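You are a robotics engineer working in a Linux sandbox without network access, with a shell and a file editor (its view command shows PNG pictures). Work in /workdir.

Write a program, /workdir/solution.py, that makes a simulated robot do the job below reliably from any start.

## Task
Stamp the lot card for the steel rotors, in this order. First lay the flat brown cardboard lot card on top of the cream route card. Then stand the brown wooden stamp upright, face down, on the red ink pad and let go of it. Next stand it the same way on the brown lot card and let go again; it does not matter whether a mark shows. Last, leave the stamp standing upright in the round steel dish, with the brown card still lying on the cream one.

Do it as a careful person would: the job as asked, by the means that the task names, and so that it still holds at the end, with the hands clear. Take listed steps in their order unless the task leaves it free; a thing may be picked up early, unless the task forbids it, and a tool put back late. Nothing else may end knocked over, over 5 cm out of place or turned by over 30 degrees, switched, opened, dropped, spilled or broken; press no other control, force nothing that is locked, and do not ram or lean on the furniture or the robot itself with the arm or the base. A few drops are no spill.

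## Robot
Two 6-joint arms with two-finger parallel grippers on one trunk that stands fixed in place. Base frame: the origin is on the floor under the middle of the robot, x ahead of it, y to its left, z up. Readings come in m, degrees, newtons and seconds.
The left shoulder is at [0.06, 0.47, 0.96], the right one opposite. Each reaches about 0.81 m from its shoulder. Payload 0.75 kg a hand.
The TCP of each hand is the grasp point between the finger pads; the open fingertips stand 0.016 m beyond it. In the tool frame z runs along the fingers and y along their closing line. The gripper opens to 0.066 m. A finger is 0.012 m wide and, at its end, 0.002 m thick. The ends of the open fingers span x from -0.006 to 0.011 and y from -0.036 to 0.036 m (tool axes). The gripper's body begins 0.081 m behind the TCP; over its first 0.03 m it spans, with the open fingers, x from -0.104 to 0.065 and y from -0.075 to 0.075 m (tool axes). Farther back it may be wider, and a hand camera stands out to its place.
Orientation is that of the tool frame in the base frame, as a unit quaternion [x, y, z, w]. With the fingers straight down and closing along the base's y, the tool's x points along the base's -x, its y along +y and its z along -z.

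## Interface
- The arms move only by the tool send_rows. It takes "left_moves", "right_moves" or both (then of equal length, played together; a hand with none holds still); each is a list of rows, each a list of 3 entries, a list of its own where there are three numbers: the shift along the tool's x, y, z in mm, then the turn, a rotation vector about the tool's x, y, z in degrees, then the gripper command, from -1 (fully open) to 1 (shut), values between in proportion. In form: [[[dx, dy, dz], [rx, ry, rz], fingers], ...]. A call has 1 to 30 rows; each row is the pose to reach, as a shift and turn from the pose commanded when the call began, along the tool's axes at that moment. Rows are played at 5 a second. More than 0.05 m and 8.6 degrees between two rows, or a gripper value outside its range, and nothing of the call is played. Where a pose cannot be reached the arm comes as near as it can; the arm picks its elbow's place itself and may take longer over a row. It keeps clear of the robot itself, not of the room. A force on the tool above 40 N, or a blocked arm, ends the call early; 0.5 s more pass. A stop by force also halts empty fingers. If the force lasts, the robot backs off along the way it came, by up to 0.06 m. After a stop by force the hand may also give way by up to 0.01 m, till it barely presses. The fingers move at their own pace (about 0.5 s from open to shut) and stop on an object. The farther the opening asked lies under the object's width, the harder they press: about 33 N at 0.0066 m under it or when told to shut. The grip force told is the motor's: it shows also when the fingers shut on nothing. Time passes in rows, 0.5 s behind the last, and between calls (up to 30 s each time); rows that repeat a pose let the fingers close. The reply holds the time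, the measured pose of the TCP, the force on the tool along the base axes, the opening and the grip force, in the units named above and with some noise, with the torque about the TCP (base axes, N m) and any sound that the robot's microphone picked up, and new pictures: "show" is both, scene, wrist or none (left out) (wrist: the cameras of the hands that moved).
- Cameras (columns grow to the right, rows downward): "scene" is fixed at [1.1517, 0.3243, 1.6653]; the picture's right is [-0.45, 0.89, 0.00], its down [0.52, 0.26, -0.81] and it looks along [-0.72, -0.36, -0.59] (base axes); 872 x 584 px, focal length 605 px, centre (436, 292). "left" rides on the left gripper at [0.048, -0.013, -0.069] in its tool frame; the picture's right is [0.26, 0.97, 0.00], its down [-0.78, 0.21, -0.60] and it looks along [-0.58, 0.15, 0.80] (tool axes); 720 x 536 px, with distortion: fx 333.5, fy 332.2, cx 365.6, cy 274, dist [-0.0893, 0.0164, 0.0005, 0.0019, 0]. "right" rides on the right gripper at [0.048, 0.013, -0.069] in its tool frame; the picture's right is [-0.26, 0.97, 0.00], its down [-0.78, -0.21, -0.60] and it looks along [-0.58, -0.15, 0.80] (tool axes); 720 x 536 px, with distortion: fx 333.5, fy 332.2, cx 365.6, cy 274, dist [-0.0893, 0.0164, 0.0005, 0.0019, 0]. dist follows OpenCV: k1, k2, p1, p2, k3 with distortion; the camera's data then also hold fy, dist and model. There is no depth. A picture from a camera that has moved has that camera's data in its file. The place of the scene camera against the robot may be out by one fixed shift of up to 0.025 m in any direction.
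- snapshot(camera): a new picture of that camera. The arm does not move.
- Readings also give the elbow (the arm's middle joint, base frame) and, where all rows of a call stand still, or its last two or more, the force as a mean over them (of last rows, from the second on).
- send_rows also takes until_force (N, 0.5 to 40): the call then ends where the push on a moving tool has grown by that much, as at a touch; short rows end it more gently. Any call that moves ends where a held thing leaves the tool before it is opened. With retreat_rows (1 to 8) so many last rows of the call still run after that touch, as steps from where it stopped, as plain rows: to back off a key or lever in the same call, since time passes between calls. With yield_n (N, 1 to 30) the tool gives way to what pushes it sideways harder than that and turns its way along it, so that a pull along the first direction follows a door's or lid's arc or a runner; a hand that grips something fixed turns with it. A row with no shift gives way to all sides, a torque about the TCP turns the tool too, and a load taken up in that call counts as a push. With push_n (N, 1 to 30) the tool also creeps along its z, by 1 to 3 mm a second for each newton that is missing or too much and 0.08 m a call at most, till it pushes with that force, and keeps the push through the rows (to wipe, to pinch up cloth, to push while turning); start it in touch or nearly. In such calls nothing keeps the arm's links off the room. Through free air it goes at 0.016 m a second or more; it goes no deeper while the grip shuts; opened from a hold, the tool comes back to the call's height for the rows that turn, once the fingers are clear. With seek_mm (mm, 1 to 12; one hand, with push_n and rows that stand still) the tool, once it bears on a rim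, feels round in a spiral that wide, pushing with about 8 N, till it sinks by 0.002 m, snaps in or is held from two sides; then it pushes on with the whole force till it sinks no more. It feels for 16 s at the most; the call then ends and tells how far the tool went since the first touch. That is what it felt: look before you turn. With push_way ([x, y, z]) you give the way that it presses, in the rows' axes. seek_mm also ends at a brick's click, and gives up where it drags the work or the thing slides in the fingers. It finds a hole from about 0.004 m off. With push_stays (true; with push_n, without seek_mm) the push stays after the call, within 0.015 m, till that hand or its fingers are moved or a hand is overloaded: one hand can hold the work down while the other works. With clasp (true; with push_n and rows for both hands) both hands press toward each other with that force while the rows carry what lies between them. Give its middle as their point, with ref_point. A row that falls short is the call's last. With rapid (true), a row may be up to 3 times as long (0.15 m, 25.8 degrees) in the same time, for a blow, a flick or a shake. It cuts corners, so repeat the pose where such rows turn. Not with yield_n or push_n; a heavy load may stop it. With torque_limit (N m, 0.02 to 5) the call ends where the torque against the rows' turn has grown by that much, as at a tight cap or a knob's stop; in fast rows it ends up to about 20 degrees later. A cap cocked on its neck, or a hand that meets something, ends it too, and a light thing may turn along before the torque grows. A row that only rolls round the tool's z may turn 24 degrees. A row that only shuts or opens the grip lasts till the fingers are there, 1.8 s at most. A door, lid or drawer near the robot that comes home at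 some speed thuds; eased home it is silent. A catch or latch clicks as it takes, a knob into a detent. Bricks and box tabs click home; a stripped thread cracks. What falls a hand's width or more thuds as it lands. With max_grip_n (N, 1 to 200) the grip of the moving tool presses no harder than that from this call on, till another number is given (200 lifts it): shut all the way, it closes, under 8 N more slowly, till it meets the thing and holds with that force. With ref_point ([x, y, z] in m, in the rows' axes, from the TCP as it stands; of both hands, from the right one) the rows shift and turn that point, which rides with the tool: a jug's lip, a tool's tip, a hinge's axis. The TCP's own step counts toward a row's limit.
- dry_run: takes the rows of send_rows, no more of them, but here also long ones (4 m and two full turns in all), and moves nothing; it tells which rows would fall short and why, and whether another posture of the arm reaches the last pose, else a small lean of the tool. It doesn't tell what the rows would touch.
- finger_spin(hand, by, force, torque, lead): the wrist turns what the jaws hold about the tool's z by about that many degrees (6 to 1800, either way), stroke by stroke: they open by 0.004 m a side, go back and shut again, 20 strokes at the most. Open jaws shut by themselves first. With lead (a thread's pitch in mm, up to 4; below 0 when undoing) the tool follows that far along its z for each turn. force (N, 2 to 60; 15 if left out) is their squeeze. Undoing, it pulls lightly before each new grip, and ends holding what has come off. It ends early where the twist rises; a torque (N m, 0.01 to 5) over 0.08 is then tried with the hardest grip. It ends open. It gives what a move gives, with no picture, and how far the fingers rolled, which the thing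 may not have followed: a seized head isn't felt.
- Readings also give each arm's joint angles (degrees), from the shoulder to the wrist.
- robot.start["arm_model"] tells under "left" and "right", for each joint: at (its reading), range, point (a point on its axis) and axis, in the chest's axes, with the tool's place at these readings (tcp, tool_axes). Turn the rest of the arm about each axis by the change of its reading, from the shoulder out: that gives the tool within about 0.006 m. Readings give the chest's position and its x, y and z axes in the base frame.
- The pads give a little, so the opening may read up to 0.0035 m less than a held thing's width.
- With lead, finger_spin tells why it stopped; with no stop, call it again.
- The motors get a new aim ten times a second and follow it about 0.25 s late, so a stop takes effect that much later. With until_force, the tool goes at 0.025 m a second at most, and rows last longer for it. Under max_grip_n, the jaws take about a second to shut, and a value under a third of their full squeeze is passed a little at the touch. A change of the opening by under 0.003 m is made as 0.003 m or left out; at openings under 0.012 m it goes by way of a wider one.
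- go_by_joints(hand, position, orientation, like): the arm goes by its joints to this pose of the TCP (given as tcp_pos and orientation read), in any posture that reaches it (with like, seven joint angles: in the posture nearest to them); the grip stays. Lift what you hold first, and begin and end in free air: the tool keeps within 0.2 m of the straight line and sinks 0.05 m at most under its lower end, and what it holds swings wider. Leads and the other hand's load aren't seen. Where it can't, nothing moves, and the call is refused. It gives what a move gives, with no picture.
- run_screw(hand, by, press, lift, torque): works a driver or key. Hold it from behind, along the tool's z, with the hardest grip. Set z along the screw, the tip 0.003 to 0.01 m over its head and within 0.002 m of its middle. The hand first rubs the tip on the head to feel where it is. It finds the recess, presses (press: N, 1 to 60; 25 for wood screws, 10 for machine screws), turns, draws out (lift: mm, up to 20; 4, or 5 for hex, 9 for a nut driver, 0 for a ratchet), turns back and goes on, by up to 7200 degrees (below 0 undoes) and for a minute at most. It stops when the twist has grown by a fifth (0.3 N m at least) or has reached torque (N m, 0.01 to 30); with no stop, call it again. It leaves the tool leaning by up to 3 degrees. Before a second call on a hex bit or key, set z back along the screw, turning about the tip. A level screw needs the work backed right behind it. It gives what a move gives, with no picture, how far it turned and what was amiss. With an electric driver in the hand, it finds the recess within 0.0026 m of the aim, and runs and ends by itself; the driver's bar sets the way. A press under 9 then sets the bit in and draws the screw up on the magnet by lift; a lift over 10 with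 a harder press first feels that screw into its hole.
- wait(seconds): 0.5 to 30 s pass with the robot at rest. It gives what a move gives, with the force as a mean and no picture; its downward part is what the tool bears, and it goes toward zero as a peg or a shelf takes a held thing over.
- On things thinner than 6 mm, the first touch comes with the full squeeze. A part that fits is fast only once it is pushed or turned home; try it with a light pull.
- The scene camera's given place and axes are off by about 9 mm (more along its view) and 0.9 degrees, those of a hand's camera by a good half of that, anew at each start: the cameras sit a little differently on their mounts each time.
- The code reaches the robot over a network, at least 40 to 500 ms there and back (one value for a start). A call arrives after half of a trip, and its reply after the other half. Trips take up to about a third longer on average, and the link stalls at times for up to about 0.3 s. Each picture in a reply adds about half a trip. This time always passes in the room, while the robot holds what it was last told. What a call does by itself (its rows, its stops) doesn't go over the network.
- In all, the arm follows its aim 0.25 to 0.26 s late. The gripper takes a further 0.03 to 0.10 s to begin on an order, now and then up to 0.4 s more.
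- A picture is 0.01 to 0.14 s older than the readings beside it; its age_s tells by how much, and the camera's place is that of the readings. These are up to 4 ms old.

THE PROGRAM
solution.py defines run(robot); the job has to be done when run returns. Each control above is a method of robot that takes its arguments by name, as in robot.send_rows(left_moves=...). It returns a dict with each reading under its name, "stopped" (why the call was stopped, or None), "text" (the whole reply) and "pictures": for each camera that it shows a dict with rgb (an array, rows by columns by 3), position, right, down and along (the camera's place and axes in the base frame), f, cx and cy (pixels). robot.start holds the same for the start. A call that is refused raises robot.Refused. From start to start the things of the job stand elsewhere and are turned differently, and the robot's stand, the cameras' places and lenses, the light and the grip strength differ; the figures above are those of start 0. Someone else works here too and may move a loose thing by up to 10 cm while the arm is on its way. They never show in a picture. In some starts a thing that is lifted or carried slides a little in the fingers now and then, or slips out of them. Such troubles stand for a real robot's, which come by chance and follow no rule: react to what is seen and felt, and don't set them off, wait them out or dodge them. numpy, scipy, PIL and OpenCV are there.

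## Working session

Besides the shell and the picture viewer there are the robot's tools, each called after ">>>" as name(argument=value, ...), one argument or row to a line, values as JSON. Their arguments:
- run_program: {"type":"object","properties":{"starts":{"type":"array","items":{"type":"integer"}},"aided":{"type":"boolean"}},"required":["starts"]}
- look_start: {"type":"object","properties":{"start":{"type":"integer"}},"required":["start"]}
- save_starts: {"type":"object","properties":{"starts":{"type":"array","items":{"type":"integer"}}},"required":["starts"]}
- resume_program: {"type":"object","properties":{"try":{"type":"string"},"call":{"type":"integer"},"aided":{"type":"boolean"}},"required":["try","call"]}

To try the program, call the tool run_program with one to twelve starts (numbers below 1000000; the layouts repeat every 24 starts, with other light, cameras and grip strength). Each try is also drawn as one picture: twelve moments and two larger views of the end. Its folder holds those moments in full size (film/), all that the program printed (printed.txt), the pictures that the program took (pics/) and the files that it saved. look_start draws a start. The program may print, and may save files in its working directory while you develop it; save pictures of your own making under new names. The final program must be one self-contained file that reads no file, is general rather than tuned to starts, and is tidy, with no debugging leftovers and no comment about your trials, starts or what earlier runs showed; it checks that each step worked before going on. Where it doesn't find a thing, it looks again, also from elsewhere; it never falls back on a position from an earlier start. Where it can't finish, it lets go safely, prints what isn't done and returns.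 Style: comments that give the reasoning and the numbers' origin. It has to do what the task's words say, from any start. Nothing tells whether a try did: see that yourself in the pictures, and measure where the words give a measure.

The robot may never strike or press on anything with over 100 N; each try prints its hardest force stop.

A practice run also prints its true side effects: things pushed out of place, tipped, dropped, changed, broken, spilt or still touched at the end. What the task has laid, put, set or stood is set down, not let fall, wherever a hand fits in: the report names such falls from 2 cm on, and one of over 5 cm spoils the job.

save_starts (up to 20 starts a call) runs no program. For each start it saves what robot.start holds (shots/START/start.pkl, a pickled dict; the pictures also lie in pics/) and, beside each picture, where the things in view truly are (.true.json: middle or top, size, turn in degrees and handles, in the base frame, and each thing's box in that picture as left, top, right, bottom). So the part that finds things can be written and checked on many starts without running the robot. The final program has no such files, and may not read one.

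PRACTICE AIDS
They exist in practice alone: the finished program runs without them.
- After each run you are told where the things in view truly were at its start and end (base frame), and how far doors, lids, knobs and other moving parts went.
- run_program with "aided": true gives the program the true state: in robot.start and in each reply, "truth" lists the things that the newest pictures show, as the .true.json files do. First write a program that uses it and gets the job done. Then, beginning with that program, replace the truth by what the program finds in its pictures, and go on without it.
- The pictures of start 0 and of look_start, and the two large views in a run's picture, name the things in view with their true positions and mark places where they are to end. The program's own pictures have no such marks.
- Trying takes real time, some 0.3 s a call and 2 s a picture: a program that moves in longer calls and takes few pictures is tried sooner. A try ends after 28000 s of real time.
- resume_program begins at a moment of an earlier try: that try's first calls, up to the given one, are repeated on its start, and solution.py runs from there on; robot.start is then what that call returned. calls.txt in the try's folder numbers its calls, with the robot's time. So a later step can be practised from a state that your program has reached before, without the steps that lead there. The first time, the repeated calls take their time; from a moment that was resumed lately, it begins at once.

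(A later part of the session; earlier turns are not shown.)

View /workdir/pics/a1.png

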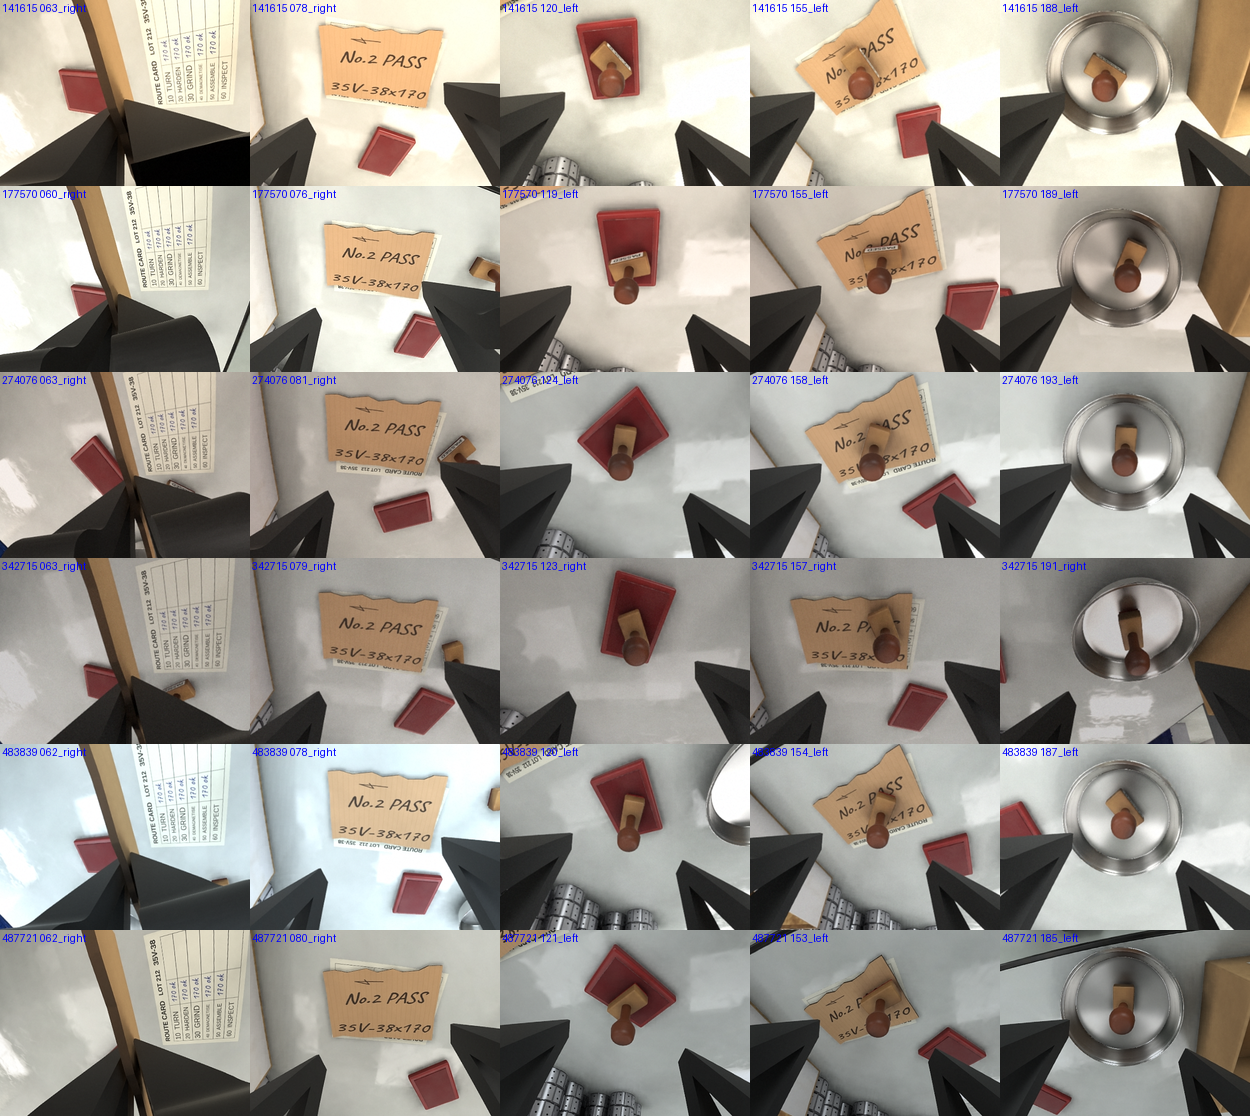

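View /workdir/pics/a2.png

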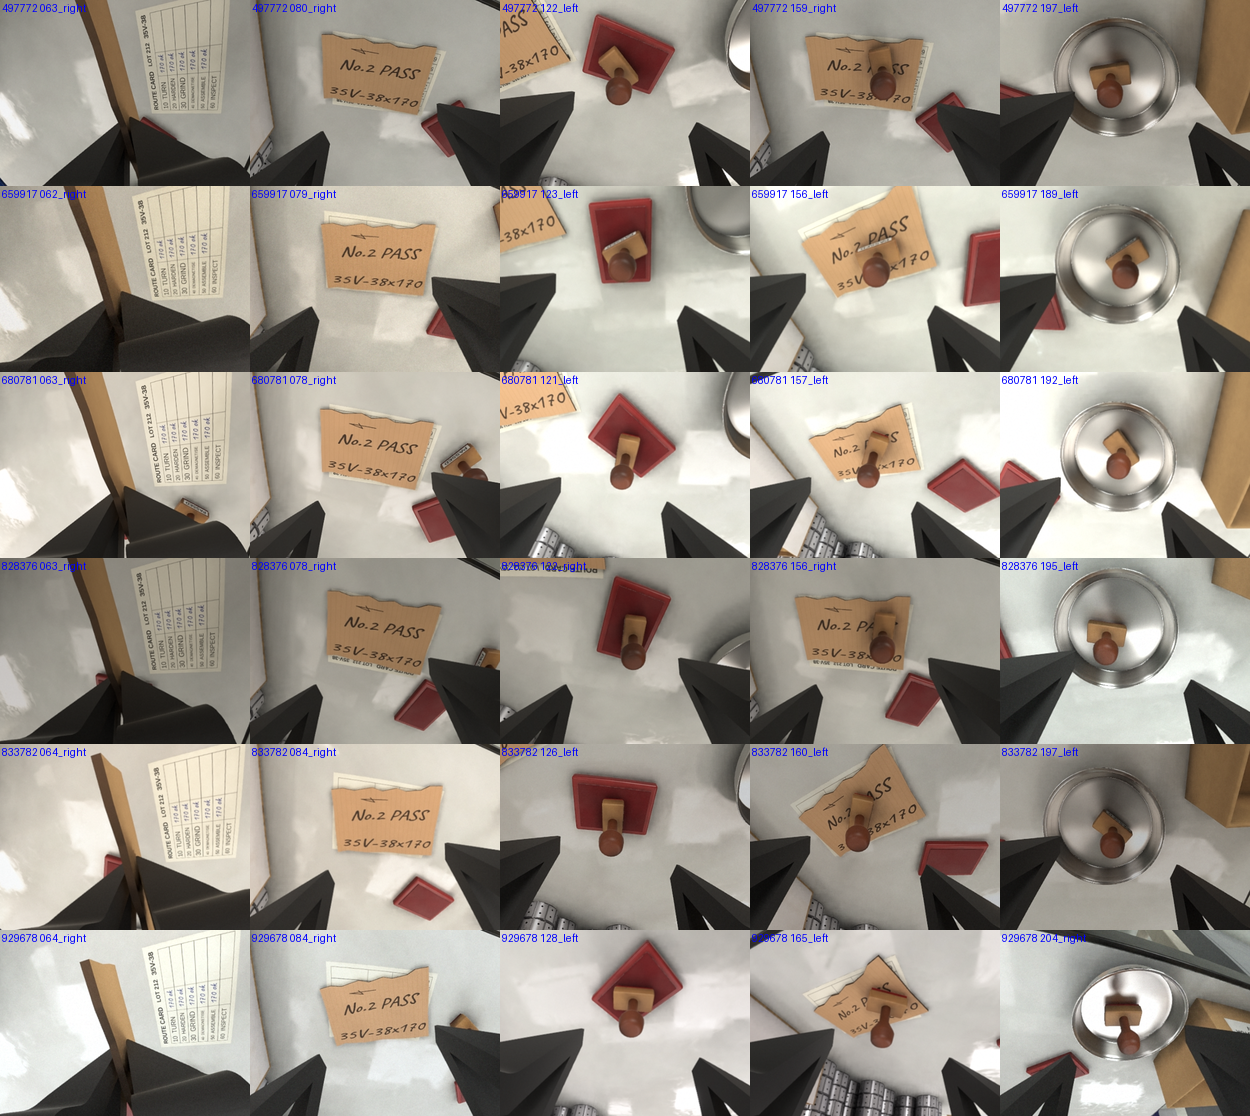

